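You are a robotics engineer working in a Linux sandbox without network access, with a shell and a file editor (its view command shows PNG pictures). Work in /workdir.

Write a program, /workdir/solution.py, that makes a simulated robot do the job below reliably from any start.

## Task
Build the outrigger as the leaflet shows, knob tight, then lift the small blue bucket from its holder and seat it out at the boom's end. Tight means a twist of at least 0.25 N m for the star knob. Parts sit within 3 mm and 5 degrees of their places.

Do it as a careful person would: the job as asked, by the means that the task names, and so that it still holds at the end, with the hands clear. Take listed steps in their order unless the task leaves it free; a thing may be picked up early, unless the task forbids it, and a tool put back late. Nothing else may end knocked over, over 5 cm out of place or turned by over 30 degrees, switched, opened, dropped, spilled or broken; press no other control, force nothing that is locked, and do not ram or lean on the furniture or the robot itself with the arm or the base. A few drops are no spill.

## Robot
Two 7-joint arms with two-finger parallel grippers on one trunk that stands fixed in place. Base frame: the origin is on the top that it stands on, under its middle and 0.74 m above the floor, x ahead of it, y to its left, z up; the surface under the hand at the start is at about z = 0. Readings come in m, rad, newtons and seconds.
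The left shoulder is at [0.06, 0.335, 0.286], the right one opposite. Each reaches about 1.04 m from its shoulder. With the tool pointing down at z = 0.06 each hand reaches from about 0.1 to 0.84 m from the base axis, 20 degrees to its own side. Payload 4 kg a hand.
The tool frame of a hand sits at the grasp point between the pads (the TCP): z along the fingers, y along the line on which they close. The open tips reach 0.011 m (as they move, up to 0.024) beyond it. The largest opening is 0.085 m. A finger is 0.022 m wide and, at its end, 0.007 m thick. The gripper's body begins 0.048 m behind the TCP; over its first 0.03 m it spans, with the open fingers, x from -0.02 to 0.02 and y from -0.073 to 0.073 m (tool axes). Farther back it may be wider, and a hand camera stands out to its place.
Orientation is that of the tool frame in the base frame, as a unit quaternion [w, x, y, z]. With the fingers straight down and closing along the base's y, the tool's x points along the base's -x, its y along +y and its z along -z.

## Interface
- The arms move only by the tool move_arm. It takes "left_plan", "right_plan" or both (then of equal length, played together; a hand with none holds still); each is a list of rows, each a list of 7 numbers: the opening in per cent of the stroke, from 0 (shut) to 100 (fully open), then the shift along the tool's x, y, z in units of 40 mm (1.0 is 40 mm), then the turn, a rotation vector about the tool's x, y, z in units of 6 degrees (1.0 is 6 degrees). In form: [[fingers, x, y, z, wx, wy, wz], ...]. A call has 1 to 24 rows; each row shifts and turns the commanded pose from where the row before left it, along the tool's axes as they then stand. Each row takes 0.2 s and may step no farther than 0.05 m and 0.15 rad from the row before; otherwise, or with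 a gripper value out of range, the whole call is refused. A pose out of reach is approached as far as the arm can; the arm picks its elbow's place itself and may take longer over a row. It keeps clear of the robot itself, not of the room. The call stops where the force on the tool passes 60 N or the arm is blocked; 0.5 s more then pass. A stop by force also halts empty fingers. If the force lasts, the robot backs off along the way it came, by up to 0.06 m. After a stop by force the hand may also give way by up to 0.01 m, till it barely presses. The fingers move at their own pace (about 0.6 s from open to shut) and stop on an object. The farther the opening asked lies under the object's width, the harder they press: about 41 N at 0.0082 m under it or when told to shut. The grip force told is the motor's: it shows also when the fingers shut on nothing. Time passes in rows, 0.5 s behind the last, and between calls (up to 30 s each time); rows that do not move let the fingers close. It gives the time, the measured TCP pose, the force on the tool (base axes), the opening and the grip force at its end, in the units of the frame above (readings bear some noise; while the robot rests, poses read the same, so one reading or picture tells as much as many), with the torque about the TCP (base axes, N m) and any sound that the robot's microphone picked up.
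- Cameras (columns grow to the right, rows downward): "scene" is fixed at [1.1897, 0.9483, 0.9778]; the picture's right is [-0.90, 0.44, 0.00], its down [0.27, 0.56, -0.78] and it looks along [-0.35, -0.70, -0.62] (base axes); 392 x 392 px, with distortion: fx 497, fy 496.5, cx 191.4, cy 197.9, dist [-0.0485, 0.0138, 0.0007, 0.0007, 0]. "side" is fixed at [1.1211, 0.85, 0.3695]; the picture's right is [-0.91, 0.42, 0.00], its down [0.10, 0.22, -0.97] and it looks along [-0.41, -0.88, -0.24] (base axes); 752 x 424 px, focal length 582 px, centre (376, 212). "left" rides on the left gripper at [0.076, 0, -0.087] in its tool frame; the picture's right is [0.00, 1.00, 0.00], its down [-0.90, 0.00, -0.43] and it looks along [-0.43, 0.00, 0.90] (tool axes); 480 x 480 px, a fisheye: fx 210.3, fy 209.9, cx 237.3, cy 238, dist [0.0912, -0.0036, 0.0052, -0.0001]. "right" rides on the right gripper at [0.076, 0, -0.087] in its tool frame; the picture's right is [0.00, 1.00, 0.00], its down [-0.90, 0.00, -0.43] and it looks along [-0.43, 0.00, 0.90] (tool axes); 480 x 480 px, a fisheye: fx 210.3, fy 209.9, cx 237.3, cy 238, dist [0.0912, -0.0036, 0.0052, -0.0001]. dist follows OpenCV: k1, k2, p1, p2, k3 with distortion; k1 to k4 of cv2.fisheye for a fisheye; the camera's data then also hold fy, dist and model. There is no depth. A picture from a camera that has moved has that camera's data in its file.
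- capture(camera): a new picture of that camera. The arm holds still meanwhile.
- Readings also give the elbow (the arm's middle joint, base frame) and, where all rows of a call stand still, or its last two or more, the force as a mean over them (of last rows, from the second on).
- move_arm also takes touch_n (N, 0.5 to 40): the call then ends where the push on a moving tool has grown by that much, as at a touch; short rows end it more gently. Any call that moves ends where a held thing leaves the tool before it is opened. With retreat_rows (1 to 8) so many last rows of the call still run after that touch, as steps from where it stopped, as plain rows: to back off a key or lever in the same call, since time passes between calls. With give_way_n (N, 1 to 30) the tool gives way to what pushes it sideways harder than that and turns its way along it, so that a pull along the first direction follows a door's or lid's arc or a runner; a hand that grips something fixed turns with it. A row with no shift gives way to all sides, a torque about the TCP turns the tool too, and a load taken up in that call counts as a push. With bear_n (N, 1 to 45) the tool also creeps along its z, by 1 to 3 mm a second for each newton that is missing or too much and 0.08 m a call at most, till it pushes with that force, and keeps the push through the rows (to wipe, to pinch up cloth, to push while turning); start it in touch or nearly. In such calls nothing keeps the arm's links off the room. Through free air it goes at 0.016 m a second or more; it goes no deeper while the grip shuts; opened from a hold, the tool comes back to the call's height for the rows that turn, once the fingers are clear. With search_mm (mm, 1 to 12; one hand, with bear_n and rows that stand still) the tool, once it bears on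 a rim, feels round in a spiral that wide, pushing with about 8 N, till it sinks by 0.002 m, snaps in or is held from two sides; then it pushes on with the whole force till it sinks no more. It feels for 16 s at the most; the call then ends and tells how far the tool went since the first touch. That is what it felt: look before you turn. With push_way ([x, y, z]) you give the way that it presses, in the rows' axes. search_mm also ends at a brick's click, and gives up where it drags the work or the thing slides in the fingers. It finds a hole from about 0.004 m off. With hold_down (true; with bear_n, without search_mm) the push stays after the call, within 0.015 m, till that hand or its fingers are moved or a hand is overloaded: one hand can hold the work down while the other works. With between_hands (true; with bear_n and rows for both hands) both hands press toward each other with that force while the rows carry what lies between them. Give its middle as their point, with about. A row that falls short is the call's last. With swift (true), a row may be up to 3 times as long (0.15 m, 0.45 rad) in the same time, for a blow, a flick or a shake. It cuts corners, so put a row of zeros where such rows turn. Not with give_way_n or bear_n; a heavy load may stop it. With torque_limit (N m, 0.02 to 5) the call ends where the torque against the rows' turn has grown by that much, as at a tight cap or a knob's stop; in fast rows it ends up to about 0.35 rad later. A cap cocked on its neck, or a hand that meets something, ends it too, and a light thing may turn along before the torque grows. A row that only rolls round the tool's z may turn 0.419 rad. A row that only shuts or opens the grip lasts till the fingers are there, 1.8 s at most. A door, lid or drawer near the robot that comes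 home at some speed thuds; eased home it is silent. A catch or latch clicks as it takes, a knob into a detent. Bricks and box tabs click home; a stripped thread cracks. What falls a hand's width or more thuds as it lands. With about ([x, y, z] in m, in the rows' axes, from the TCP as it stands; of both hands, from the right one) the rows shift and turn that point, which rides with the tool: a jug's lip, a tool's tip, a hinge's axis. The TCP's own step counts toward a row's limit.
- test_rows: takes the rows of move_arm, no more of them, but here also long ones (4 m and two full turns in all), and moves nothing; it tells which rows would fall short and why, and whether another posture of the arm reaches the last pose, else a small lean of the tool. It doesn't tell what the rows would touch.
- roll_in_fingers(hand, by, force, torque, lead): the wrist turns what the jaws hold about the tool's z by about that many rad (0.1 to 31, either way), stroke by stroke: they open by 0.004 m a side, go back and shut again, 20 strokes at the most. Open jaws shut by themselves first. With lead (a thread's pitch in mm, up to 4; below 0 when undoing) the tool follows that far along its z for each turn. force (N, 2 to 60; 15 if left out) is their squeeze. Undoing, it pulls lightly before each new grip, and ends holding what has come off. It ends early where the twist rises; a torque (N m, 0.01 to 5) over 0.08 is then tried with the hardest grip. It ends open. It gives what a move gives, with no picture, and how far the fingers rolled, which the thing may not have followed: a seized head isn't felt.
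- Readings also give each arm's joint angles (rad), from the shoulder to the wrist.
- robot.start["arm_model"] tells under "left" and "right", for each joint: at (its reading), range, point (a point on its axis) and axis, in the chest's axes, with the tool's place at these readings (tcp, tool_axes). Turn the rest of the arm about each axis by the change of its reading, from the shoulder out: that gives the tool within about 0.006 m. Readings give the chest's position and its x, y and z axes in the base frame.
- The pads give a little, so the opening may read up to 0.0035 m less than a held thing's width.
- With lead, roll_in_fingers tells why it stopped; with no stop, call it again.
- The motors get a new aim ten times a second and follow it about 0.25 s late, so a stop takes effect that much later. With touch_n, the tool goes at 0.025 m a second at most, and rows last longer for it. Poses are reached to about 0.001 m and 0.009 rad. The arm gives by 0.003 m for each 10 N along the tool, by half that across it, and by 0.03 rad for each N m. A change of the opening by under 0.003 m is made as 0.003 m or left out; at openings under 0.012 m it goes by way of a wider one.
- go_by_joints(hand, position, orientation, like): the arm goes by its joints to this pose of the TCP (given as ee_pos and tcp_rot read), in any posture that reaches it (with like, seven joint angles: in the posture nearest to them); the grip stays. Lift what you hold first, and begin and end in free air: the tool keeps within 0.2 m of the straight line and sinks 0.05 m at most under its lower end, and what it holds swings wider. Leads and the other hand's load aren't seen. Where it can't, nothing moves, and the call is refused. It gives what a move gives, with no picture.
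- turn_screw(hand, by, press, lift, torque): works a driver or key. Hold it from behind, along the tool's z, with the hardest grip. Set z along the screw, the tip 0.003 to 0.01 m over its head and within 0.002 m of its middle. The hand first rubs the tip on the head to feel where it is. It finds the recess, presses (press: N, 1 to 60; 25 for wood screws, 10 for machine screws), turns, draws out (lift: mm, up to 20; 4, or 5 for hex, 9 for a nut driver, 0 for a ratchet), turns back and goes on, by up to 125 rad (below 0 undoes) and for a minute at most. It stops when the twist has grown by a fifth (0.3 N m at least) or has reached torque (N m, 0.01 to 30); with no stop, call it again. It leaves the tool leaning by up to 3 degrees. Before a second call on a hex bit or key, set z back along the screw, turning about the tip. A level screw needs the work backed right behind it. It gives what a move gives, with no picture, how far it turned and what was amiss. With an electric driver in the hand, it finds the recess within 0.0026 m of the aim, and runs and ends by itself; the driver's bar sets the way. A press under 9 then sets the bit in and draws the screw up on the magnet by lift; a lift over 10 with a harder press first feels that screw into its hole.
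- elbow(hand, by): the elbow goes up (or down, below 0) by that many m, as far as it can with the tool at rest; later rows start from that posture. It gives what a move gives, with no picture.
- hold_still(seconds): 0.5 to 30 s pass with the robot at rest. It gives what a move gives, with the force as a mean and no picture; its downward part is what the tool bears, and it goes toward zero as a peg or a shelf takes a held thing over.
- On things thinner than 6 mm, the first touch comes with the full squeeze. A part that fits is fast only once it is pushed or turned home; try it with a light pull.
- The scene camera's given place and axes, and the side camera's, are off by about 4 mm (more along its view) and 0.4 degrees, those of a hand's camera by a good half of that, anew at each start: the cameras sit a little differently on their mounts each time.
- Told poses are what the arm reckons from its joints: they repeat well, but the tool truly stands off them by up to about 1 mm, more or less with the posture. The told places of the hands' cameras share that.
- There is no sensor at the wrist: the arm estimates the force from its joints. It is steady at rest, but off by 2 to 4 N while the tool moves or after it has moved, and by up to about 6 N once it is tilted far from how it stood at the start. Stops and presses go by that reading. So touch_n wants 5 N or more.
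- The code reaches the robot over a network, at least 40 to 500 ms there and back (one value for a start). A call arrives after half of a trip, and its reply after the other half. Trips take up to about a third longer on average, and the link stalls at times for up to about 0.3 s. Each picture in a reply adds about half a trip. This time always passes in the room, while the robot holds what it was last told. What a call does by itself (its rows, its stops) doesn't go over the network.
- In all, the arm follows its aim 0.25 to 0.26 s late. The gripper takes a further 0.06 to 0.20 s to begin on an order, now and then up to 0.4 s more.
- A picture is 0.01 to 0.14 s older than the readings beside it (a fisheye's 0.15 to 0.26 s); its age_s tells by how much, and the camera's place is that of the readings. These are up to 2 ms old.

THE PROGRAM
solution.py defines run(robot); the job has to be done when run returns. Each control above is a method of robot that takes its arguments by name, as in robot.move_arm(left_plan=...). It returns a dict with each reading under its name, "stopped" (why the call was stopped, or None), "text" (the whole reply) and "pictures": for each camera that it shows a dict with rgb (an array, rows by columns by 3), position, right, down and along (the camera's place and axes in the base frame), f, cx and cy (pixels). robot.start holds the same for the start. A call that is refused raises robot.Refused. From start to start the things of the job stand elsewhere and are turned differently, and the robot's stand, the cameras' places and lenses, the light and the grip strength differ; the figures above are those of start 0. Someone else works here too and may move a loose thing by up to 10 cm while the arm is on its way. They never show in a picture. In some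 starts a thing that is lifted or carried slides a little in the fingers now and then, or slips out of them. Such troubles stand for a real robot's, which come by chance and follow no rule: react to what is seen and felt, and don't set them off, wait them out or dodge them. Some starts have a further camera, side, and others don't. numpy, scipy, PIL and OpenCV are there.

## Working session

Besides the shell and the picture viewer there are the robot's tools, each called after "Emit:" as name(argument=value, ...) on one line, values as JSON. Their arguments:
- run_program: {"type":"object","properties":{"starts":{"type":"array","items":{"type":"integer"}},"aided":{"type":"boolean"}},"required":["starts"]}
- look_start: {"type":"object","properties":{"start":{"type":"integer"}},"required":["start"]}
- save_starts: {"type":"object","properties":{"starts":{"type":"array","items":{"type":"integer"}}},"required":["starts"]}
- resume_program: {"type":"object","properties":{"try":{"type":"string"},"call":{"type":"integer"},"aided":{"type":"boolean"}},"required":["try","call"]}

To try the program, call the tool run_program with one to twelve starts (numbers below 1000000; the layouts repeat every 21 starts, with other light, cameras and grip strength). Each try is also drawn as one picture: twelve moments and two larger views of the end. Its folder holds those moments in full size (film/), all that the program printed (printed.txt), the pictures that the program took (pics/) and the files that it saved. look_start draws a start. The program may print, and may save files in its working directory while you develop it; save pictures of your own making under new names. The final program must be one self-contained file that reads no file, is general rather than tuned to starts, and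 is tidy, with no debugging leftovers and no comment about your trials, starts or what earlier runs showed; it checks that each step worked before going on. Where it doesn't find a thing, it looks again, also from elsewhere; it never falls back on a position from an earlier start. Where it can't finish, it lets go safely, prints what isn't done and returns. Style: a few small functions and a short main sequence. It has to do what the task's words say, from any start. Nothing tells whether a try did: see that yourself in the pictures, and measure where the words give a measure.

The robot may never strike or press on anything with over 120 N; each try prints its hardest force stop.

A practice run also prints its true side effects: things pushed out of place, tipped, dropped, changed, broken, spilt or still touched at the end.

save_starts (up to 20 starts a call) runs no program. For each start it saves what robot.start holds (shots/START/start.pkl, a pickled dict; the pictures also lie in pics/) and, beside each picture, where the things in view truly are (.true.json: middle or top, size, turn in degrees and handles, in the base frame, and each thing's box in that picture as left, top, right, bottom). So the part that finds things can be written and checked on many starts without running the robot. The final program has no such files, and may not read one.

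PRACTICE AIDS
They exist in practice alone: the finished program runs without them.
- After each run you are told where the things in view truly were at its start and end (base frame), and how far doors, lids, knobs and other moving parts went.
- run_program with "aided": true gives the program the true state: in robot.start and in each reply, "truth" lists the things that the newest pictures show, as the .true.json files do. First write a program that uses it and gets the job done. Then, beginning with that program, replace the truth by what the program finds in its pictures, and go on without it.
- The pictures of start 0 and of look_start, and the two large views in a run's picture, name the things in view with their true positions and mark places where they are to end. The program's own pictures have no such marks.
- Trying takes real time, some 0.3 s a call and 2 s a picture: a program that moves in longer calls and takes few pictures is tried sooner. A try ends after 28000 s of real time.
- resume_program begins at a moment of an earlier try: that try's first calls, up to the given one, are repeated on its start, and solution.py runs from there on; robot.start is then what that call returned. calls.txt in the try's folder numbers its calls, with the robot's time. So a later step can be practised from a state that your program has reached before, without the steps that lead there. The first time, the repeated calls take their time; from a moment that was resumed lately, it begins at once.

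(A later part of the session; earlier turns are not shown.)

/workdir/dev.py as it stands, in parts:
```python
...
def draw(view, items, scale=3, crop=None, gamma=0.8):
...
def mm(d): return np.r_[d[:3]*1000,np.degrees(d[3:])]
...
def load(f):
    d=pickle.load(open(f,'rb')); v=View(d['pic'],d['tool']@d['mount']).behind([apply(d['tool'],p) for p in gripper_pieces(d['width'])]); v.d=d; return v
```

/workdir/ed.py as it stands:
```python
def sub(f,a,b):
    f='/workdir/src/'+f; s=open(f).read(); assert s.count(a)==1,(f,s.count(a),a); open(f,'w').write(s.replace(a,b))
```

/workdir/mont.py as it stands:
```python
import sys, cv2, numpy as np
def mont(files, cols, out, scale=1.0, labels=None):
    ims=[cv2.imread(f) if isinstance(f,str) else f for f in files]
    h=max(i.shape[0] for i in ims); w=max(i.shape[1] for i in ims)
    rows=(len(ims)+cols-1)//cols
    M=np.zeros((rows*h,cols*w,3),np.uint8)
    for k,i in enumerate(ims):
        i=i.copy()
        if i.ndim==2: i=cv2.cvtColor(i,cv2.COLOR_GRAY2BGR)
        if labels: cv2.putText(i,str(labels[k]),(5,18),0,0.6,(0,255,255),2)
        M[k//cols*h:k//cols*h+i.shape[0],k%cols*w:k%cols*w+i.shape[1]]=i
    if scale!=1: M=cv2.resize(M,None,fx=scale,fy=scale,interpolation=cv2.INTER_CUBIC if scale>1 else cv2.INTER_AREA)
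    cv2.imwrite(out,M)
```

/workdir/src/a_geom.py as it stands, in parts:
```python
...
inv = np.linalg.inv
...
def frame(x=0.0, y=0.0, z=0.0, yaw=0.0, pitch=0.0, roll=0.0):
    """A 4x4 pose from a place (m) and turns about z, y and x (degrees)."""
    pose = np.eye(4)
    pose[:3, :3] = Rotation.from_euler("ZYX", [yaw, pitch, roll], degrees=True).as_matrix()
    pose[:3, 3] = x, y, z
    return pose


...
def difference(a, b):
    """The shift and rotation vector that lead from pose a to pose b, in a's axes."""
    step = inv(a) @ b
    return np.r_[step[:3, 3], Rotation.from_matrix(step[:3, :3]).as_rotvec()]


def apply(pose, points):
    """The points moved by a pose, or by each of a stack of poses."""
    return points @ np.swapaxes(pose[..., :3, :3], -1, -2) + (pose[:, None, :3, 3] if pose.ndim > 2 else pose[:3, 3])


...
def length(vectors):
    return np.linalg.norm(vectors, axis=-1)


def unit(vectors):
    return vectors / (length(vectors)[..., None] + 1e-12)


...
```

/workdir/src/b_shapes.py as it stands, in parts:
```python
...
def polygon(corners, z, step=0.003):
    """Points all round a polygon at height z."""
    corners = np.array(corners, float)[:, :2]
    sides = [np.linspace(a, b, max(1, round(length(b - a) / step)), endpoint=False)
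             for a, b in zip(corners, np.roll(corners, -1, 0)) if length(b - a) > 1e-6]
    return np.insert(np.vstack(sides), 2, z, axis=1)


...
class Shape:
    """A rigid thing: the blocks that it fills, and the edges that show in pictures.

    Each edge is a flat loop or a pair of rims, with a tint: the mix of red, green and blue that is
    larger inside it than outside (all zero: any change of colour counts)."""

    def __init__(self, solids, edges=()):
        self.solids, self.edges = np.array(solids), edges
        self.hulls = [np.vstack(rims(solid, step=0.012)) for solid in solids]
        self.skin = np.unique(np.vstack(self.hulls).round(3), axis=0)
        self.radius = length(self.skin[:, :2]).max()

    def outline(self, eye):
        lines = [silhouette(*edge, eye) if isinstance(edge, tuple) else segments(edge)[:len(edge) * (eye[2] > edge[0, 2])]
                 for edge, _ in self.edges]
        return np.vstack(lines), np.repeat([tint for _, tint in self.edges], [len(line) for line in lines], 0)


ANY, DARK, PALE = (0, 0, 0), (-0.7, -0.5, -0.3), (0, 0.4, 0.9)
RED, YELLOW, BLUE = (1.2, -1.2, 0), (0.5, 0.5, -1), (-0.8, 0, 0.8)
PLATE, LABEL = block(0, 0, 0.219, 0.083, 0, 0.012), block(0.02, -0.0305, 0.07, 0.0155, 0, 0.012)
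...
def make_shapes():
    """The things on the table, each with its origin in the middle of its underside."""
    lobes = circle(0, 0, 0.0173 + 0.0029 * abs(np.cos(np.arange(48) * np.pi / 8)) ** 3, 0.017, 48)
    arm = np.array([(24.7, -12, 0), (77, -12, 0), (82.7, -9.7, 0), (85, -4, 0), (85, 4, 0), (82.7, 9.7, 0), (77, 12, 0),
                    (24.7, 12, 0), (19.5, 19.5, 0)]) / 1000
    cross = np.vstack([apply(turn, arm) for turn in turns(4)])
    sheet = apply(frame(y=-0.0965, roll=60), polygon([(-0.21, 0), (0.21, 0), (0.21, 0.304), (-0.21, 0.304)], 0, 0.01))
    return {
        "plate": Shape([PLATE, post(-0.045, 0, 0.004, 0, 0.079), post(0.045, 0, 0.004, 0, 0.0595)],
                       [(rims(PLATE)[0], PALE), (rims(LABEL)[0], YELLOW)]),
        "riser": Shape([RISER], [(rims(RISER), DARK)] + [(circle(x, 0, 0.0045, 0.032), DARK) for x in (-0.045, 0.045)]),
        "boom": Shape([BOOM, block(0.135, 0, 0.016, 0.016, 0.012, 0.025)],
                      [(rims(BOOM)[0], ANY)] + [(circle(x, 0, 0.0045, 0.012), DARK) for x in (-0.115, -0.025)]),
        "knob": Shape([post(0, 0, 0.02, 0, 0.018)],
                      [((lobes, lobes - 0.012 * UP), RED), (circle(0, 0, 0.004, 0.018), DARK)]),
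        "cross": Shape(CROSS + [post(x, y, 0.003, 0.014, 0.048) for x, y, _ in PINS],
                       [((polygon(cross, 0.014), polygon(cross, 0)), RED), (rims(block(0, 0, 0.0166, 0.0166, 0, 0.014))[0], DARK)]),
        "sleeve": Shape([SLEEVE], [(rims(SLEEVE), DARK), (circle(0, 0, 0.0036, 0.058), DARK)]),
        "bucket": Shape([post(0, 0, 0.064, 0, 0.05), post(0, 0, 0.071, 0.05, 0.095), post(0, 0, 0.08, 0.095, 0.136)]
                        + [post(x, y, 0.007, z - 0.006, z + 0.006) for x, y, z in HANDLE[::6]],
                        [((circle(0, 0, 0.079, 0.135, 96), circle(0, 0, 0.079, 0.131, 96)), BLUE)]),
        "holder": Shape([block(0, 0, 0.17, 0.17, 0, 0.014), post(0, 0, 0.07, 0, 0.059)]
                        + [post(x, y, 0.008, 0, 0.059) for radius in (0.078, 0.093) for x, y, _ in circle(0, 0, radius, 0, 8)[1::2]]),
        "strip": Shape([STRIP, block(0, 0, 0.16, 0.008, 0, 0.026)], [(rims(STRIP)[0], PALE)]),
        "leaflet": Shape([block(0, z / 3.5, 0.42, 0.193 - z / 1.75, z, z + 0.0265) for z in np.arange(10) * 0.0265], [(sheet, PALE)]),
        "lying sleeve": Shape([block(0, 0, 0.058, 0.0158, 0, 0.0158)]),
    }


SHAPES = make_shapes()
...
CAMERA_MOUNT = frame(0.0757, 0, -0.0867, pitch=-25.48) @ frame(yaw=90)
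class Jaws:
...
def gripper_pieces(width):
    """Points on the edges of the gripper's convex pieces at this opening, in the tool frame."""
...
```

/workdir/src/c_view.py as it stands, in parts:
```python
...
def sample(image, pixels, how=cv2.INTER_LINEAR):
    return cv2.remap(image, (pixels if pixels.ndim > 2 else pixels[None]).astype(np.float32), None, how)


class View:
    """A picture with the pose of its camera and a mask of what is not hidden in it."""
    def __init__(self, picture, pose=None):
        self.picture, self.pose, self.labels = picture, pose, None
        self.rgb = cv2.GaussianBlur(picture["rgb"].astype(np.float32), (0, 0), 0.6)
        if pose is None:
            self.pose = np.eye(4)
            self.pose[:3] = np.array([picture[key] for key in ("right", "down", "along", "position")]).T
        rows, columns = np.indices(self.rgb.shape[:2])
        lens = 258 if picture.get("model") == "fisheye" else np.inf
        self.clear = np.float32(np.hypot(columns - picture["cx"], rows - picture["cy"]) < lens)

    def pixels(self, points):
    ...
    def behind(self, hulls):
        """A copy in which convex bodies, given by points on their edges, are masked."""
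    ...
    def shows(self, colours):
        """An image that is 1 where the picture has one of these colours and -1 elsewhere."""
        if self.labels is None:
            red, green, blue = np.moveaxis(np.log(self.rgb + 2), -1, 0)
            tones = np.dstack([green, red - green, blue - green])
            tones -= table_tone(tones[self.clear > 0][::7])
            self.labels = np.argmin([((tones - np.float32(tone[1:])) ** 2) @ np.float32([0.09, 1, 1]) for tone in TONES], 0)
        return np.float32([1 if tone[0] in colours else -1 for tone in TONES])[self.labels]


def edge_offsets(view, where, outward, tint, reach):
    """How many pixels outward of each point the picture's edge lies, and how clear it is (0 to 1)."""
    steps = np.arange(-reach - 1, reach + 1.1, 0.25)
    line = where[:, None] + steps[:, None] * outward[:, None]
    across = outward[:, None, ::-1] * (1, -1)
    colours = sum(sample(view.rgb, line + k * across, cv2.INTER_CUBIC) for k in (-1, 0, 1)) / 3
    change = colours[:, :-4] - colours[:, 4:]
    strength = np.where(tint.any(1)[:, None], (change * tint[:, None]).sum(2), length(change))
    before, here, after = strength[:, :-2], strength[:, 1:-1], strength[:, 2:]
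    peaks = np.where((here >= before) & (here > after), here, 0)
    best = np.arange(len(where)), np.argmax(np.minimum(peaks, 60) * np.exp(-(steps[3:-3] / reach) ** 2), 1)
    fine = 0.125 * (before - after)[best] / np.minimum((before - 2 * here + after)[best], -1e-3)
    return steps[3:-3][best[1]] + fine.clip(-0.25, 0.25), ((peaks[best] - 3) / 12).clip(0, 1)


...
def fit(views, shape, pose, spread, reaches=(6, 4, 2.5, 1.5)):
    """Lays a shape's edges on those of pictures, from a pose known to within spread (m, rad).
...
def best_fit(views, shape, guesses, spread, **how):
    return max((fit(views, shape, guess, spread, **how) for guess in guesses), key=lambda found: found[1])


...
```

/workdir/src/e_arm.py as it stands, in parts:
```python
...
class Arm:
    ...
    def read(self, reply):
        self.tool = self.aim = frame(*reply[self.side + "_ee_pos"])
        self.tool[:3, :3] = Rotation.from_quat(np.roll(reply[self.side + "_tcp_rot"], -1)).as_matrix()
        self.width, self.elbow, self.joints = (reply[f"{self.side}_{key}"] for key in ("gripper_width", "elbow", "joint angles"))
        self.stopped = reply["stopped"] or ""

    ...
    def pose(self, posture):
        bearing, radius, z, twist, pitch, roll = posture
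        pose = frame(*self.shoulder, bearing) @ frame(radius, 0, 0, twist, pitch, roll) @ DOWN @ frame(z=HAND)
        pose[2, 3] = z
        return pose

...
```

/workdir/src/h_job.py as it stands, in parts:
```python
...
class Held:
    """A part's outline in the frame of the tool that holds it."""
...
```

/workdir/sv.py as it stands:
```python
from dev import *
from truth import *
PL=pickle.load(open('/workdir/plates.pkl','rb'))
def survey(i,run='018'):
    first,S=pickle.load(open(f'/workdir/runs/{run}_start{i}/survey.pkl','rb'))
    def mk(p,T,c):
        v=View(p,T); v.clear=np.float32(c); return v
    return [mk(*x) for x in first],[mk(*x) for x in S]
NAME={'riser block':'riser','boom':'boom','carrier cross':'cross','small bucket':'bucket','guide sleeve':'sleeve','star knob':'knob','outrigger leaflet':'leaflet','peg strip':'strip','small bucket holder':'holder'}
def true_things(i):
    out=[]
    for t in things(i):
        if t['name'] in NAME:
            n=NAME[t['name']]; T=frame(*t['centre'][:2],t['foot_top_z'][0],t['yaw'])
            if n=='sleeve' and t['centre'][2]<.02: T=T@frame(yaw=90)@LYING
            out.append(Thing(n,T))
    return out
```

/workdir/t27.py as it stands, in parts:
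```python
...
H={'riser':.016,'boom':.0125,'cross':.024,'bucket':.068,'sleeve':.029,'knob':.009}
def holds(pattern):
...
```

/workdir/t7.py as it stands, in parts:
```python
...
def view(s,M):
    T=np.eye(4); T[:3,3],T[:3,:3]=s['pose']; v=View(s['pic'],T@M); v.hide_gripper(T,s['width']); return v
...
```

View /workdir/v/a.png

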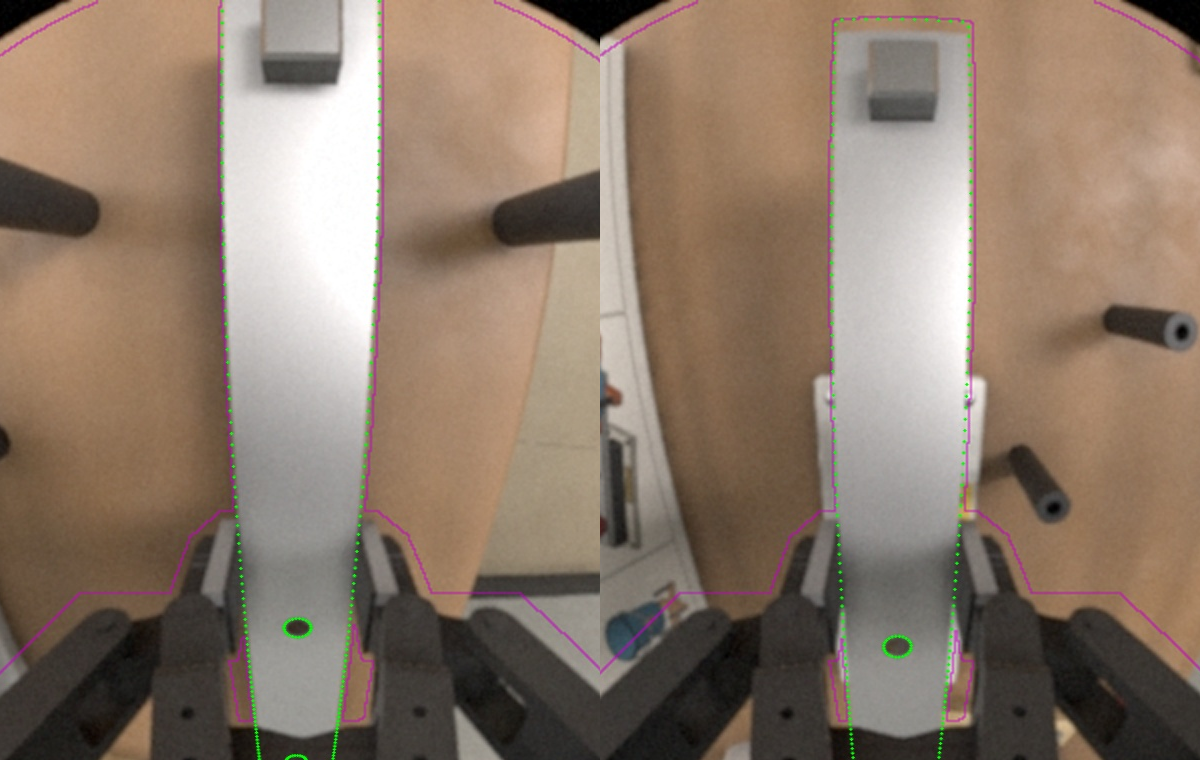

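```bash
cd /workdir && cat > t28.py <<'EOF'
from t27 import *
def old(view,shape,name,tool,held):
    small=name in('sleeve','knob')
    spread = (0.002, 0.0002, 0.003, 0.003, 0.02, 0.003) if small else (0.002, 0.0005, 0.002, 0.03, 0.04, 0.01)
    outline=Held(shape,held); t,share=fit([view],outline,tool,spread)
    if share<.7:
        slides = itertools.product((-0.006, 0, 0.006), (0, 0.006, 0.012), (-10, -5, 0, 5, 10))
        t,share=max((t,share+.1),best_fit([view],outline,[tool@frame(x,0,z,pitch=p) for x,z,p in slides],spread),key=lambda f:f[1])
    return inv(tool)@t@held,share
def new(view,shape,name,tool,held,tight=1e-4,bonus=.1,thr=.7):
    small=name in('sleeve','knob')
    pads=tool@frame(pitch=np.degrees(np.arctan2(-tool[2,0],-tool[2,2])))
    outline=Held(shape,inv(pads)@tool@held)
    spread=np.array((0.002, 0.0002, 0.003, 0.003, 0.02, 0.003) if small else (0.002, 0.0005, 0.002, 0.03, 0.04, 0.01))
    t,share=fit([view],outline,pads,[tight,*spread[1:]])
    if share<thr:
        slides = itertools.product((-0.006, 0, 0.006), (0, 0.006, 0.012), (-10, -5, 0, 5, 10))
        t,share=max((t,share+bonus),best_fit([view],outline,[pads@frame(x,0,z,pitch=p) for x,z,p in slides],spread),key=lambda f:f[1])
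    return inv(tool)@t@outline.held,share
def cases():
    last=None
    for h in holds('runs/026*'):
        first=last is None or last['d']!=h['d'] or not np.allclose(last['held'],h['before'])
        if first: ref=h['before']
        last=h; h['ref']=ref
        h['view']=View(h['pic'],h['pose']).behind([apply(h['tool'],p) for p in gripper_pieces(h['w'])])
        yield h
if __name__=='__main__':
  C=list(cases()); sl=[h for h in C if h['name']=='sleeve'][::5]; C=[h for h in C if h['name']!='sleeve' and not(h['k']==10 and h['name']=='boom')]+sl
  for slide in eval(sys.argv[1]):
    for name in H:
        out=[]
        for f in (old,new):
            E=[];S=[]
            for h in C:
                if h['name']!=name: continue
                tool=h['tool']; pads=tool@frame(pitch=np.degrees(np.arctan2(-tool[2,0],-tool[2,2])))
                start=inv(tool)@pads@inv(frame(slide[0]/1000,0,slide[1]/1000,pitch=slide[2]))@inv(pads)@tool@h['ref']
                held,share=f(h['view'],SHAPES[name],name,tool,start)
                E.append(apply(tool@held,np.array([0,0,H[name]]))-h['true']); S.append(share)
            E=np.array(E)*1000; xy=length(E[:,:2]); out.append(f'xy {np.median(xy):.1f}/{xy.max():.1f} z {np.median(abs(E[:,2])):.1f}/{abs(E[:,2]).max():.1f} share {np.min(S):.2f}/{np.median(S):.2f}')
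        print(slide,f'{name:7s}',' || '.join(out),flush=True)
EOF
(python3 t28.py '[(0,0,0),(0,4,0),(0,2,6)]' > v/o1.txt 2>&1 & python3 t28.py '[(4,0,0),(-2,2,0)]' > v/o2.txt 2>&1; wait); cat v/o1.txt v/o2.txt
```

```text
(0, 0, 0) riser   xy 0.5/1.2 z 0.9/1.7 share 0.86/0.92 || xy 0.7/1.1 z 0.7/1.6 share 0.81/0.90
(0, 0, 0) boom    xy 0.8/3.5 z 0.2/2.3 share 0.76/0.96 || xy 0.8/1.5 z 0.3/1.9 share 0.75/0.94
(0, 0, 0) cross   xy 0.4/1.0 z 0.6/1.0 share 0.86/0.89 || xy 0.6/1.1 z 0.9/1.6 share 0.81/0.88
(0, 0, 0) bucket  xy 0.7/1.0 z 0.2/1.3 share 0.75/0.77 || xy 0.7/1.1 z 0.2/1.2 share 0.73/0.77
(0, 0, 0) sleeve  xy 0.5/0.8 z 0.5/0.9 share 0.83/1.00 || xy 0.5/0.8 z 0.5/1.0 share 0.83/0.99
(0, 0, 0) knob    xy 0.5/3.9 z 1.0/7.3 share 0.72/0.81 || xy 0.5/4.0 z 0.4/7.4 share 0.71/0.80
(0, 4, 0) riser   xy 0.5/1.2 z 0.8/1.7 share 0.86/0.91 || xy 0.7/1.1 z 0.7/1.6 share 0.79/0.89
(0, 4, 0) boom    xy 0.8/3.9 z 0.3/2.7 share 0.76/0.96 || xy 0.8/1.1 z 0.3/0.9 share 0.74/0.94
(0, 4, 0) cross   xy 0.4/1.0 z 0.6/1.0 share 0.86/0.89 || xy 0.6/1.0 z 0.9/1.4 share 0.82/0.88
(0, 4, 0) bucket  xy 0.8/1.5 z 0.7/1.1 share 0.74/0.77 || xy 0.8/1.2 z 0.5/1.0 share 0.73/0.76
(0, 4, 0) sleeve  xy 0.6/1.4 z 0.6/1.3 share 0.83/0.98 || xy 0.4/0.9 z 0.5/1.0 share 0.83/0.99
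(0, 4, 0) knob    xy 0.7/3.2 z 1.5/4.9 share 0.74/0.82 || xy 0.5/3.7 z 0.5/6.5 share 0.71/0.83
(0, 2, 6) riser   xy 0.5/1.2 z 0.8/1.7 share 0.86/0.92 || xy 0.7/1.1 z 0.7/1.6 share 0.79/0.89
(0, 2, 6) boom    xy 0.9/5.7 z 0.1/4.6 share 0.81/0.92 || xy 0.8/3.5 z 0.5/2.0 share 0.77/0.93
(0, 2, 6) cross   xy 0.4/1.0 z 0.6/1.0 share 0.86/0.89 || xy 0.7/1.1 z 0.9/1.6 share 0.80/0.87
(0, 2, 6) bucket  xy 0.6/1.4 z 0.7/1.1 share 0.72/0.76 || xy 0.7/1.2 z 0.5/1.1 share 0.71/0.76
(0, 2, 6) sleeve  xy 1.9/2.9 z 2.8/3.6 share 0.77/0.99 || xy 0.5/2.3 z 0.5/1.3 share 0.80/0.97
(0, 2, 6) knob    xy 0.5/1.7 z 1.7/2.7 share 0.68/0.78 || xy 0.9/2.4 z 1.0/3.9 share 0.63/0.76
(4, 0, 0) riser   xy 0.6/4.1 z 0.9/3.7 share 0.75/0.91 || xy 2.6/4.7 z 1.8/3.6 share 0.71/0.75
(4, 0, 0) boom    xy 0.9/5.7 z 0.2/1.8 share 0.77/0.96 || xy 4.1/5.6 z 1.5/4.3 share 0.72/0.80
(4, 0, 0) cross   xy 0.4/1.0 z 0.6/1.0 share 0.87/0.89 || xy 0.4/1.0 z 0.6/1.1 share 0.88/0.90
(4, 0, 0) bucket  xy 0.8/1.1 z 0.5/1.4 share 0.74/0.78 || xy 0.7/1.1 z 0.5/1.9 share 0.71/0.77
(4, 0, 0) sleeve  xy 1.3/1.8 z 2.1/3.1 share 0.83/0.97 || xy 3.0/3.8 z 4.6/7.5 share 0.82/0.97
(4, 0, 0) knob    xy 0.5/3.7 z 0.9/6.6 share 0.72/0.79 || xy 0.5/3.8 z 0.5/7.0 share 0.72/0.83
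(-2, 2, 0) riser   xy 0.5/1.2 z 0.8/1.7 share 0.86/0.92 || xy 1.5/3.2 z 0.8/1.7 share 0.72/0.75
(-2, 2, 0) boom    xy 0.8/4.0 z 0.2/2.7 share 0.76/0.96 || xy 1.5/2.7 z 2.3/4.0 share 0.73/0.85
(-2, 2, 0) cross   xy 0.4/1.0 z 0.6/1.0 share 0.86/0.89 || xy 0.5/1.0 z 0.5/1.0 share 0.77/0.89
(-2, 2, 0) bucket  xy 0.7/1.1 z 0.3/1.2 share 0.75/0.76 || xy 0.5/1.2 z 0.5/1.1 share 0.74/0.77
(-2, 2, 0) sleeve  xy 0.8/1.7 z 1.0/1.6 share 0.83/0.98 || xy 1.8/2.4 z 2.4/3.2 share 0.81/0.99
(-2, 2, 0) knob    xy 0.7/3.7 z 1.4/6.5 share 0.72/0.82 || xy 1.9/3.6 z 2.8/6.2 share 0.70/0.80
```

```bash
cd /workdir && cat > t29.py <<'EOF'
from t28 import *
ims=[]
for h in cases():
    if h['name']=='knob' and len(ims)<8 and ('start2' in h['d'] or 'start1' in h['d']):
        v=h['view']; c=v.pixels(h['true'][None])[0].astype(int); crop=(c[0]-50,c[1]-45,c[0]+50,c[1]+45)
        ims.append(np.vstack([draw(v,[('knob',h['tool']@h['ref'])],4,crop),draw(v,[('knob',h['tool']@h['held'])],4,crop)]))
cv2.imwrite('v/a.png',np.hstack(ims))
EOF
python3 t29.py
```

```text
(no output)
```

View /workdir/v/a.png

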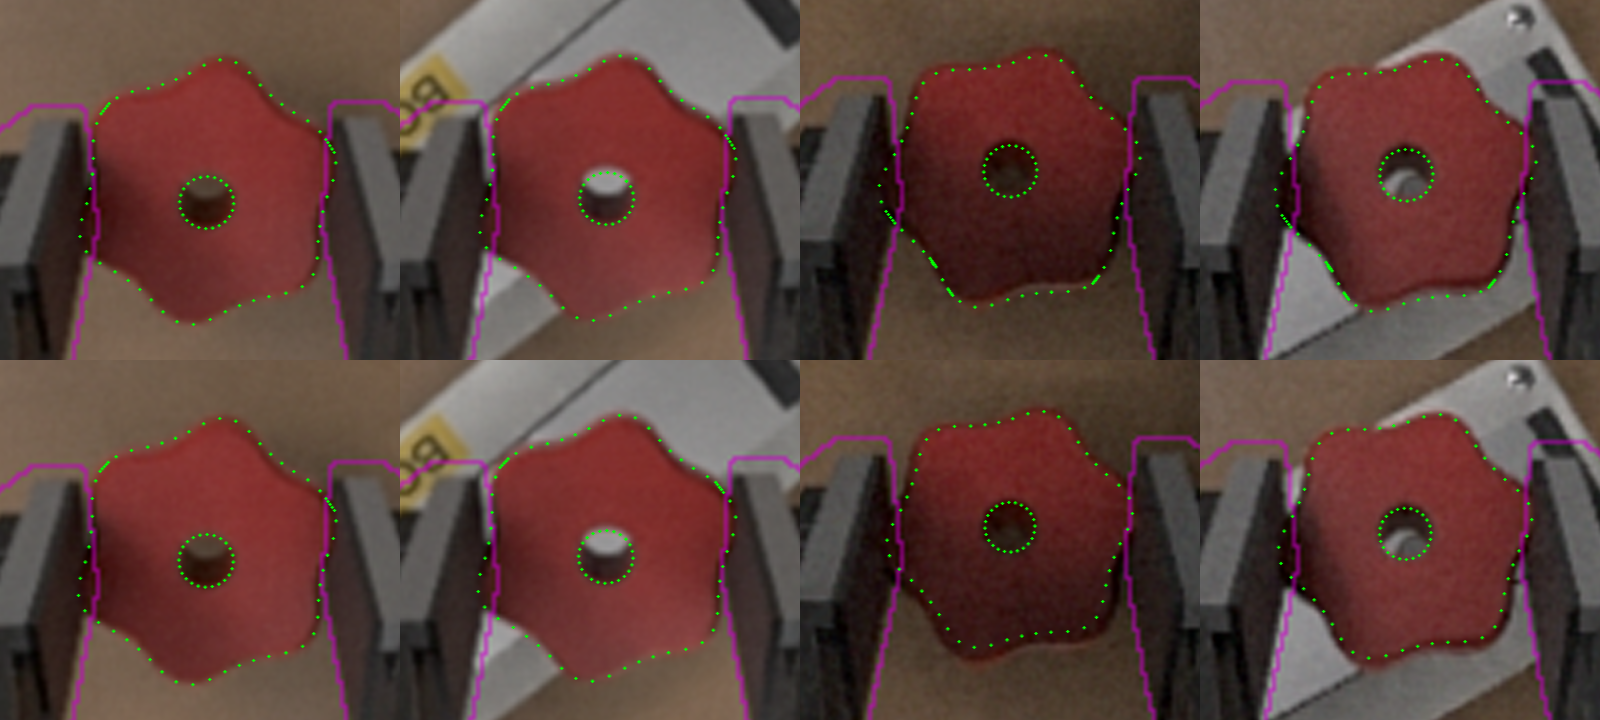

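```bash
cd /workdir && cp -r src old/src_027 && python3 - <<'EOF'
from ed import sub
sub('b_shapes.py','''ANY, DARK, PALE = (0, 0, 0), (-0.7, -0.5, -0.3), (0, 0.4, 0.9)
RED, YELLOW, BLUE = (1.2, -1.2, 0), (0.5, 0.5, -1), (-0.8, 0, 0.8)''','''ANY, DARK, PALE = (0, 0, 0, 0), (-0.7, -0.5, -0.3, 0), (0, 0.4, 0.9, 0)
RED, YELLOW, BLUE = (0, 0, 0, 100), (0.5, 0.5, -1, 0), (-0.8, 0, 0.8, 0)''')
sub('b_shapes.py','''with a tint: the mix of red, green and blue that is
    larger inside it than outside (all zero: any change of colour counts).''','''with a tint: the mix of red, green, blue and redness
    that is larger inside it than outside (all zero: any change of colour counts).''')
sub('c_view.py','''    change = colours[:, :-4] - colours[:, 4:]
''','''    colours = np.dstack([colours, np.log((abs(colours[..., 0]) + 10) / (abs(colours[..., 1]) + 10))])
    change = colours[:, :-4] - colours[:, 4:]
''')
EOF
python3 - <<'EOF'
s=open('/workdir/t28.py').read()
s=s.replace('''    if share<thr:
''','''    t,share=max((t,share+.05),fit([view],outline,pads,spread),key=lambda f:f[1])
    if share<thr:
''')
open('/workdir/t28.py','w').write(s)
EOF
(python3 t28.py '[(0,0,0),(0,4,0),(0,2,6)]' > v/o1.txt 2>&1 & python3 t28.py '[(4,0,0),(-2,2,0)]' > v/o2.txt 2>&1; wait); cat v/o1.txt v/o2.txt
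```

```text
(0, 0, 0) riser   xy 0.5/1.2 z 0.9/1.7 share 0.86/0.92 || xy 0.4/1.1 z 0.8/1.6 share 0.89/0.96
(0, 0, 0) boom    xy 0.8/3.4 z 0.2/2.3 share 0.76/0.96 || xy 0.7/3.4 z 0.3/2.3 share 0.80/1.00
(0, 0, 0) cross   xy 0.4/0.9 z 0.5/0.7 share 0.69/0.79 || xy 0.4/0.9 z 0.4/0.9 share 0.72/0.84
(0, 0, 0) bucket  xy 0.7/1.0 z 0.2/1.3 share 0.75/0.77 || xy 0.7/1.1 z 0.2/1.2 share 0.78/0.82
(0, 0, 0) sleeve  xy 0.5/0.8 z 0.5/0.9 share 0.83/1.00 || xy 0.5/0.8 z 0.5/1.0 share 0.88/1.04
(0, 0, 0) knob    xy 0.6/1.5 z 0.5/2.4 share 0.70/0.82 || xy 0.5/1.1 z 0.5/1.7 share 0.73/0.87
(0, 4, 0) riser   xy 0.5/1.2 z 0.8/1.7 share 0.86/0.91 || xy 0.4/1.2 z 0.8/1.6 share 0.89/0.96
(0, 4, 0) boom    xy 0.8/3.9 z 0.3/2.7 share 0.76/0.96 || xy 0.7/3.9 z 0.3/2.7 share 0.79/0.99
(0, 4, 0) cross   xy 0.4/1.0 z 0.4/0.8 share 0.69/0.80 || xy 0.4/1.0 z 0.4/0.9 share 0.73/0.82
(0, 4, 0) bucket  xy 0.8/1.5 z 0.7/1.1 share 0.74/0.77 || xy 0.8/1.2 z 0.5/1.0 share 0.78/0.81
(0, 4, 0) sleeve  xy 0.6/1.4 z 0.6/1.3 share 0.83/0.98 || xy 0.4/0.9 z 0.5/1.0 share 0.88/1.04
(0, 4, 0) knob    xy 0.8/1.3 z 0.6/2.1 share 0.72/0.81 || xy 0.6/1.3 z 0.5/2.4 share 0.75/0.84
(0, 2, 6) riser   xy 0.5/1.2 z 0.8/1.7 share 0.86/0.92 || xy 0.5/1.1 z 0.8/1.6 share 0.89/0.96
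(0, 2, 6) boom    xy 0.9/5.7 z 0.1/4.6 share 0.81/0.92 || xy 0.8/3.5 z 0.5/2.1 share 0.81/0.98
(0, 2, 6) cross   xy 0.4/1.0 z 0.5/0.7 share 0.72/0.80 || xy 0.4/0.9 z 0.4/1.0 share 0.73/0.84
(0, 2, 6) bucket  xy 0.6/1.4 z 0.7/1.1 share 0.72/0.76 || xy 0.7/1.2 z 0.5/1.1 share 0.76/0.81
(0, 2, 6) sleeve  xy 1.9/2.9 z 2.8/3.6 share 0.77/0.99 || xy 0.5/2.3 z 0.5/2.7 share 0.85/1.02
(0, 2, 6) knob    xy 0.6/1.4 z 1.0/2.0 share 0.71/0.80 || xy 1.0/1.4 z 1.6/3.6 share 0.72/0.81
(4, 0, 0) riser   xy 0.6/4.1 z 0.9/3.7 share 0.75/0.91 || xy 0.6/4.0 z 0.9/3.6 share 0.80/0.91
(4, 0, 0) boom    xy 0.9/5.7 z 0.2/1.8 share 0.77/0.96 || xy 1.3/5.6 z 0.2/2.2 share 0.77/0.96
(4, 0, 0) cross   xy 0.5/1.0 z 0.4/0.7 share 0.69/0.81 || xy 0.5/0.9 z 0.4/0.7 share 0.69/0.80
(4, 0, 0) bucket  xy 0.8/1.1 z 0.5/1.4 share 0.74/0.78 || xy 0.8/1.1 z 0.5/1.9 share 0.76/0.81
(4, 0, 0) sleeve  xy 1.3/1.8 z 2.1/3.1 share 0.83/0.97 || xy 3.0/3.8 z 4.6/7.5 share 0.87/1.02
(4, 0, 0) knob    xy 0.9/1.9 z 0.7/2.9 share 0.71/0.82 || xy 0.9/2.0 z 0.9/3.0 share 0.71/0.84
(-2, 2, 0) riser   xy 0.5/1.2 z 0.8/1.7 share 0.86/0.92 || xy 0.5/1.2 z 0.8/1.7 share 0.86/0.92
(-2, 2, 0) boom    xy 0.8/4.0 z 0.2/2.7 share 0.76/0.96 || xy 0.9/2.7 z 0.3/2.4 share 0.78/0.98
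(-2, 2, 0) cross   xy 0.4/0.9 z 0.5/0.8 share 0.69/0.79 || xy 0.4/0.9 z 0.4/0.8 share 0.69/0.80
(-2, 2, 0) bucket  xy 0.7/1.1 z 0.3/1.2 share 0.75/0.76 || xy 0.5/1.2 z 0.5/1.1 share 0.79/0.82
(-2, 2, 0) sleeve  xy 0.8/1.7 z 1.0/1.6 share 0.83/0.98 || xy 1.8/2.4 z 2.4/3.2 share 0.86/1.04
(-2, 2, 0) knob    xy 0.7/1.2 z 0.5/2.0 share 0.71/0.81 || xy 0.8/2.1 z 0.4/1.9 share 0.73/0.84
```

```bash
cd /workdir && python3 - <<'EOF'
from ed import sub
sub('b_shapes.py','''RED, YELLOW, BLUE = (0, 0, 0, 100), (0.5, 0.5, -1, 0), (-0.8, 0, 0.8, 0)''','''RED, ORANGE, YELLOW, BLUE = (0, 0, 0, 100), (1.2, -1.2, 0, 0), (0.5, 0.5, -1, 0), (-0.8, 0, 0.8, 0)''')
sub('b_shapes.py','polygon(cross, 0)), RED)','polygon(cross, 0)), ORANGE)')
EOF
cat > t30.py <<'EOF'
from t28 import *
for h in cases():
    if h['name']=='boom' and h['k']!=10:
        v=h['view']; pose=h['tool']@h['ref']; sh=SHAPES['boom']
        row=[]
        for x in (-.03,0.02,.04,.06,.08,.1,.12):
            o=0;b=0
            for s in(-1,1):
                p=apply(pose,np.array([[x+d,s*.017,.012] for d in np.linspace(-.008,.008,7)])); w=v.pixels(p); out=unit(v.pixels(p+s*.001*pose[:3,1])-w)
                off,c=edge_offsets(v,w,out,np.zeros((7,4)),4); o+=np.median(off)/2; b+=sample(v.rgb,w-4*out).mean()/2
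            row.append(f'{o:5.2f}@{b:3.0f}')
        print(h['d'][-7:],h['k'],' '.join(row))
EOF
python3 t30.py
```

```text
_start1 11 -0.16@ 97  0.24@164  0.23@173  0.12@172  0.22@166 -0.11@ 64  0.82@ 12
_start1 12  2.00@112  0.36@178  0.11@195  0.13@193  0.13@184 -0.06@ 68  0.59@ 12
_start2 11  0.00@115 -0.00@160  0.11@169  0.01@167  0.10@160 -0.53@ 44 -0.07@ 13
_start2 12 -0.14@111  0.07@167  0.09@184 -0.00@184  0.08@178  0.16@ 46 -0.39@ 13
_start3 7  0.15@146 -0.27@ 62 -0.11@ 65  0.06@ 81 -0.16@ 87  0.07@ 74  0.38@ 20
_start3 8  0.57@117 -0.45@ 64  0.43@145 -0.09@180 -0.13@201 -0.08@168 -0.38@ 16
_start5 7  0.17@126  0.07@120  0.21@139  0.27@185  0.52@227  0.69@237  0.50@231
_start5 8  0.09@116 -0.14@107  0.19@123  0.23@157  0.30@196  0.33@216  0.33@202
_start6 7  0.49@133  0.65@213  0.47@210  0.42@199  0.35@189  0.35@182  0.38@167
_start6 8  0.38@155  0.71@235  0.35@231  0.56@219  0.57@209  0.40@200  0.34@184
_start8 11 -0.19@ 85 -0.06@178  0.01@192 -0.01@192  0.07@185 -1.24@ 24  0.11@ 13
_start8 12 -0.43@113 -0.08@193 -0.04@216 -0.01@217  0.29@210  0.14@ 29  1.10@ 16
```

```bash
cd /workdir && cat > t31.py <<'EOF'
from t28 import *
import dev,re
G=[1.0]
def edge_offsets(view, where, outward, tint, reach):
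    steps = np.arange(-reach - 1, reach + 1.1, 0.25)
    line = where[:, None] + steps[:, None] * outward[:, None]
    across = outward[:, None, ::-1] * (1, -1)
    g=G[0]
    if getattr(view,'g',None)!=g: view.g=g; view.lin=cv2.GaussianBlur(view.picture['rgb'].astype(np.float32)**g,(0,0),.6)
    colours = abs(sum(sample(view.lin, line + k * across, cv2.INTER_CUBIC) for k in (-1, 0, 1)) / 3)
    red=np.log((colours[...,0]**(1/g)+10)/(colours[...,1]**(1/g)+10))
    colours=colours/(g*(colours.mean(1,keepdims=True)+1)**(1-1/g))
    colours = np.dstack([colours, red])
    change = colours[:, :-4] - colours[:, 4:]
    strength = np.where(tint.any(1)[:, None], (change * tint[:, None]).sum(2), length(change))
    before, here, after = strength[:, :-2], strength[:, 1:-1], strength[:, 2:]
    peaks = np.where((here >= before) & (here > after), here, 0)
    best = np.arange(len(where)), np.argmax(np.minimum(peaks, 60) * np.exp(-(steps[3:-3] / reach) ** 2), 1)
    fine = 0.125 * (before - after)[best] / np.minimum((before - 2 * here + after)[best], -1e-3)
    return steps[3:-3][best[1]] + fine.clip(-0.25, 0.25), ((peaks[best] - 3) / 12).clip(0, 1)
dev.edge_offsets=edge_offsets
C=list(cases()); sl=[h for h in C if h['name']=='sleeve'][::4]; C=[h for h in C if h['name']!='sleeve' and not(h['k']==10 and h['name']=='boom')]+sl
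for name in H:
    out=[]
    for G[0] in (1.0,1.6,2.2):
        E=[];S=[]
        for h in C:
            if h['name']!=name: continue
            held,share=old(h['view'],SHAPES[name],name,h['tool'],h['ref'])
            E.append(apply(h['tool']@held,np.array([0,0,H[name]]))-h['true']); S.append(share)
        E=np.array(E)*1000; xy=length(E[:,:2]); out.append(f'xy {np.median(xy):.1f}/{xy.max():.1f} z {np.median(E[:,2]):.1f}/{abs(E[:,2]).max():.1f} share {np.min(S):.2f}/{np.median(S):.2f}')
    print(f'{name:7s}',' || '.join(out),flush=True)
EOF
python3 t31.py
```

```text
riser   xy 0.5/1.2 z -0.9/1.7 share 0.86/0.92 || xy 0.4/1.3 z -0.9/1.8 share 0.87/0.91 || xy 0.4/1.3 z -1.0/1.9 share 0.87/0.91
boom    xy 0.8/3.4 z -0.0/2.3 share 0.76/0.96 || xy 0.8/2.1 z -0.3/1.0 share 0.77/0.98 || xy 0.8/1.2 z -0.4/1.3 share 0.80/0.98
cross   xy 0.4/1.0 z -0.6/1.0 share 0.86/0.89 || xy 0.4/1.1 z -0.7/1.0 share 0.87/0.88 || xy 0.4/1.1 z -0.7/1.1 share 0.82/0.85
bucket  xy 0.7/1.0 z -0.2/1.3 share 0.75/0.77 || xy 0.6/1.3 z -0.5/1.4 share 0.74/0.77 || xy 0.6/1.4 z -0.8/1.6 share 0.75/0.77
sleeve  xy 0.4/1.0 z -0.5/0.9 share 0.75/0.99 || xy 0.3/0.9 z -0.5/1.1 share 0.70/0.97 || xy 0.3/1.0 z -0.3/1.1 share 0.71/0.95
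knob    xy 0.6/1.5 z -0.2/2.4 share 0.70/0.82 || xy 1.0/2.4 z -1.3/3.5 share 0.73/0.82 || xy 1.3/3.1 z -1.8/4.5 share 0.71/0.81
```

```bash
cd /workdir && python3 - <<'EOF'
from ed import sub
sub('c_view.py','''    colours = sum(sample(view.rgb, line + k * across, cv2.INTER_CUBIC) for k in (-1, 0, 1)) / 3
    colours = np.dstack([colours, np.log((abs(colours[..., 0]) + 10) / (abs(colours[..., 1]) + 10))])
''','''    light = abs(sum(sample(view.light, line + k * across, cv2.INTER_CUBIC) for k in (-1, 0, 1)) / 3)
    redness = np.log((light[..., 0] ** 0.5 + 10) / (light[..., 1] ** 0.5 + 10))
    colours = np.dstack([light / (2 * light.mean(1, keepdims=True) ** 0.5 + 1), redness])
''')
sub('c_view.py','''        self.rgb = cv2.GaussianBlur(picture["rgb"].astype(np.float32), (0, 0), 0.6)
''','''        self.light = cv2.GaussianBlur(picture["rgb"].astype(np.float32) ** 2, (0, 0), 0.6)
''')
sub('c_view.py','np.indices(self.rgb.shape[:2])','np.indices(self.light.shape[:2])')
sub('c_view.py','np.log(self.rgb + 2)','np.log(self.light ** 0.5 + 2)')
EOF
(python3 t28.py '[(0,0,0),(0,4,0),(0,2,6)]' > v/o1.txt 2>&1 & python3 t28.py '[(4,0,0)]' > v/o2.txt 2>&1; wait); cat v/o1.txt v/o2.txt
cat > t32.py <<'EOF'
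from sv import *
import dev
M=[]
for i in range(40):
    s=start(i)
    for side in('left','right'):
        guesses = [inv(CAMERA_MOUNT @ frame(z=z)) for z in (-0.004, 0, 0.004)]
        tool, share = best_fit([View(s['pictures'][side], np.eye(4))], Jaws(), guesses, [0.003] * 6, reaches=(9, 6, 4, 2.5, 1.5))
        M.append([*mm(difference(CAMERA_MOUNT,inv(tool))),share])
M=np.array(M); np.save(sys.argv[1],M); print(M.mean(0),M.std(0),M[:,6].min())
EOF
python3 t32.py v/m_new.npy; mv src src_new; cp -r old/src_027 src; python3 t32.py v/m_old.npy; rm -r src; mv src_new src; python3 -c "
import numpy as np; d=np.load('v/m_new.npy')-np.load('v/m_old.npy'); print(d.mean(0).round(2),d.std(0).round(2),abs(d).max(0).round(2))"
```

```text
(0, 0, 0) riser   xy 0.4/1.3 z 1.0/1.8 share 0.87/0.91 || xy 0.4/1.2 z 1.0/1.8 share 0.87/0.94
(0, 0, 0) boom    xy 0.8/1.4 z 0.3/1.2 share 0.79/0.98 || xy 0.7/1.1 z 0.4/1.2 share 0.84/1.01
(0, 0, 0) cross   xy 0.4/1.1 z 0.7/1.1 share 0.83/0.87 || xy 0.4/1.1 z 0.7/1.3 share 0.86/0.91
(0, 0, 0) bucket  xy 0.6/1.4 z 0.7/1.4 share 0.73/0.77 || xy 0.5/1.3 z 0.5/1.2 share 0.80/0.82
(0, 0, 0) sleeve  xy 0.5/0.8 z 0.5/1.1 share 0.78/0.98 || xy 0.4/0.7 z 0.4/1.1 share 0.81/1.03
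(0, 0, 0) knob    xy 1.2/2.8 z 1.6/4.0 share 0.72/0.80 || xy 0.8/2.7 z 0.9/4.0 share 0.77/0.89
(0, 4, 0) riser   xy 0.4/1.3 z 1.0/1.8 share 0.87/0.91 || xy 0.4/1.2 z 0.9/1.8 share 0.87/0.94
(0, 4, 0) boom    xy 0.8/1.8 z 0.3/1.1 share 0.78/0.98 || xy 0.7/1.1 z 0.3/1.1 share 0.83/1.01
(0, 4, 0) cross   xy 0.4/1.1 z 0.6/1.0 share 0.84/0.86 || xy 0.5/1.1 z 0.8/1.3 share 0.85/0.90
(0, 4, 0) bucket  xy 0.7/1.4 z 0.5/1.0 share 0.74/0.76 || xy 0.6/1.5 z 0.5/1.0 share 0.77/0.81
(0, 4, 0) sleeve  xy 0.8/1.6 z 0.9/1.7 share 0.76/0.98 || xy 0.4/0.8 z 0.5/1.1 share 0.83/1.02
(0, 4, 0) knob    xy 1.0/2.5 z 1.5/3.7 share 0.71/0.81 || xy 0.7/2.5 z 1.0/3.7 share 0.78/0.82
(0, 2, 6) riser   xy 0.4/1.3 z 1.0/1.8 share 0.87/0.91 || xy 0.4/1.2 z 1.0/1.7 share 0.87/0.95
(0, 2, 6) boom    xy 0.8/5.3 z 0.7/6.2 share 0.70/0.96 || xy 0.7/1.5 z 0.4/2.6 share 0.82/1.00
(0, 2, 6) cross   xy 0.4/1.1 z 0.7/1.0 share 0.83/0.86 || xy 0.5/1.0 z 0.8/1.4 share 0.85/0.91
(0, 2, 6) bucket  xy 0.7/1.3 z 0.7/1.1 share 0.72/0.76 || xy 0.6/1.3 z 0.6/1.1 share 0.78/0.81
(0, 2, 6) sleeve  xy 2.2/3.0 z 3.2/3.9 share 0.77/0.97 || xy 0.6/3.1 z 0.5/3.7 share 0.79/1.02
(0, 2, 6) knob    xy 1.0/2.3 z 1.0/3.6 share 0.70/0.74 || xy 1.3/2.0 z 2.3/4.8 share 0.74/0.80
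(4, 0, 0) riser   xy 0.6/4.5 z 1.0/4.0 share 0.74/0.91 || xy 0.6/4.0 z 1.0/3.6 share 0.79/0.91
(4, 0, 0) boom    xy 0.8/5.6 z 0.4/1.6 share 0.70/0.98 || xy 0.8/5.5 z 0.4/2.0 share 0.76/0.98
(4, 0, 0) cross   xy 0.4/1.1 z 0.7/1.1 share 0.84/0.87 || xy 0.4/1.1 z 0.7/1.1 share 0.84/0.87
(4, 0, 0) bucket  xy 0.6/1.3 z 0.7/1.5 share 0.75/0.77 || xy 0.6/1.3 z 0.9/1.6 share 0.75/0.80
(4, 0, 0) sleeve  xy 1.4/2.4 z 2.6/4.0 share 0.78/0.95 || xy 3.1/3.8 z 5.0/7.4 share 0.81/1.00
(4, 0, 0) knob    xy 1.4/3.2 z 2.4/4.7 share 0.71/0.81 || xy 1.3/3.9 z 2.3/5.0 share 0.73/0.81
[-0.08  0.37  0.82 -0.    0.01  0.01  0.84] [1.36 1.22 2.84 0.12 0.13 0.13 0.03] 0.7243589743589743
[-0.09  0.36  0.82  0.    0.01  0.01  0.85] [1.36 1.22 2.84 0.12 0.13 0.13 0.03] 0.7658227848101266
[ 0.01  0.   -0.01 -0.   -0.    0.   -0.01] [0.02 0.03 0.02 0.02 0.01 0.01 0.01] [0.07 0.1  0.05 0.06 0.03 0.03 0.06]
```

```bash
cd /workdir && python3 - <<'EOF'
from ed import sub
sub('c_view.py','''    light = abs(sum(sample(view.light, line + k * across, cv2.INTER_CUBIC) for k in (-1, 0, 1)) / 3)
    redness = np.log((light[..., 0] ** 0.5 + 10) / (light[..., 1] ** 0.5 + 10))
    colours = np.dstack([light / (2 * light.mean(1, keepdims=True) ** 0.5 + 1), redness])
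''','''    rgb = abs(sum(sample(view.rgb, line + k * across, cv2.INTER_CUBIC) for k in (-1, 0, 1)) / 3)
    light = rgb ** 2.4 / (2.4 * (rgb ** 2.4).mean(1, keepdims=True) ** (1 - 1 / 2.4) + 1)
    colours = np.dstack([light, np.log((rgb[..., 0] + 10) / (rgb[..., 1] + 10))])
''')
sub('c_view.py','''        self.light = cv2.GaussianBlur(picture["rgb"].astype(np.float32) ** 2, (0, 0), 0.6)
''','''        self.rgb = cv2.GaussianBlur(picture["rgb"].astype(np.float32), (0, 0), 0.6)
''')
sub('c_view.py','np.indices(self.light.shape[:2])','np.indices(self.rgb.shape[:2])')
sub('c_view.py','np.log(self.light ** 0.5 + 2)','np.log(self.rgb + 2)')
EOF
(python3 t28.py '[(0,0,0),(0,4,0)]' > v/o1.txt 2>&1 & python3 t28.py '[(0,2,6)]' > v/o2.txt 2>&1; wait); cat v/o1.txt v/o2.txt
```

```text
(0, 0, 0) riser   xy 0.4/1.2 z 1.0/1.9 share 0.87/0.91 || xy 0.5/1.2 z 1.0/1.8 share 0.87/0.95
(0, 0, 0) boom    xy 0.8/1.1 z 1.1/1.6 share 0.80/0.96 || xy 0.7/1.1 z 0.8/1.6 share 0.85/0.99
(0, 0, 0) cross   xy 0.4/1.1 z 0.6/1.2 share 0.76/0.82 || xy 0.4/1.1 z 0.8/1.5 share 0.81/0.83
(0, 0, 0) bucket  xy 0.5/1.3 z 0.9/1.8 share 0.74/0.78 || xy 0.5/1.5 z 0.6/1.4 share 0.78/0.80
(0, 0, 0) sleeve  xy 0.5/0.9 z 0.5/0.9 share 0.76/0.98 || xy 0.4/0.7 z 0.5/1.1 share 0.81/1.03
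(0, 0, 0) knob    xy 1.2/2.5 z 1.6/3.7 share 0.72/0.84 || xy 0.8/2.5 z 1.0/3.7 share 0.76/0.87
(0, 4, 0) riser   xy 0.4/1.2 z 1.0/1.9 share 0.87/0.91 || xy 0.4/1.2 z 1.0/1.8 share 0.87/0.95
(0, 4, 0) boom    xy 0.8/1.1 z 0.9/1.5 share 0.80/0.96 || xy 0.7/1.1 z 0.7/1.6 share 0.85/0.99
(0, 4, 0) cross   xy 0.4/1.1 z 0.6/1.1 share 0.76/0.81 || xy 0.4/1.1 z 0.7/1.4 share 0.81/0.83
(0, 4, 0) bucket  xy 0.7/1.4 z 0.6/1.3 share 0.73/0.74 || xy 0.7/1.5 z 0.6/1.2 share 0.76/0.79
(0, 4, 0) sleeve  xy 1.0/1.7 z 1.2/1.9 share 0.76/0.98 || xy 0.4/0.8 z 0.5/1.1 share 0.81/1.03
(0, 4, 0) knob    xy 1.0/2.3 z 1.2/3.4 share 0.72/0.81 || xy 0.8/2.2 z 0.6/3.4 share 0.75/0.85
(0, 2, 6) riser   xy 0.4/1.3 z 1.0/1.9 share 0.87/0.91 || xy 0.4/1.2 z 1.0/1.8 share 0.87/0.95
(0, 2, 6) boom    xy 0.9/5.4 z 1.4/5.0 share 0.81/0.93 || xy 0.7/3.4 z 0.7/2.8 share 0.81/1.00
(0, 2, 6) cross   xy 0.4/1.1 z 0.6/1.2 share 0.76/0.82 || xy 0.4/1.1 z 0.8/1.5 share 0.82/0.83
(0, 2, 6) bucket  xy 0.6/1.4 z 0.6/1.6 share 0.72/0.75 || xy 0.6/1.4 z 0.6/1.1 share 0.77/0.80
(0, 2, 6) sleeve  xy 2.5/3.1 z 3.5/4.1 share 0.75/0.98 || xy 0.6/3.2 z 0.8/3.8 share 0.77/1.02
(0, 2, 6) knob    xy 1.1/3.1 z 0.7/4.5 share 0.72/0.76 || xy 1.0/1.6 z 1.9/4.3 share 0.72/0.79
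```

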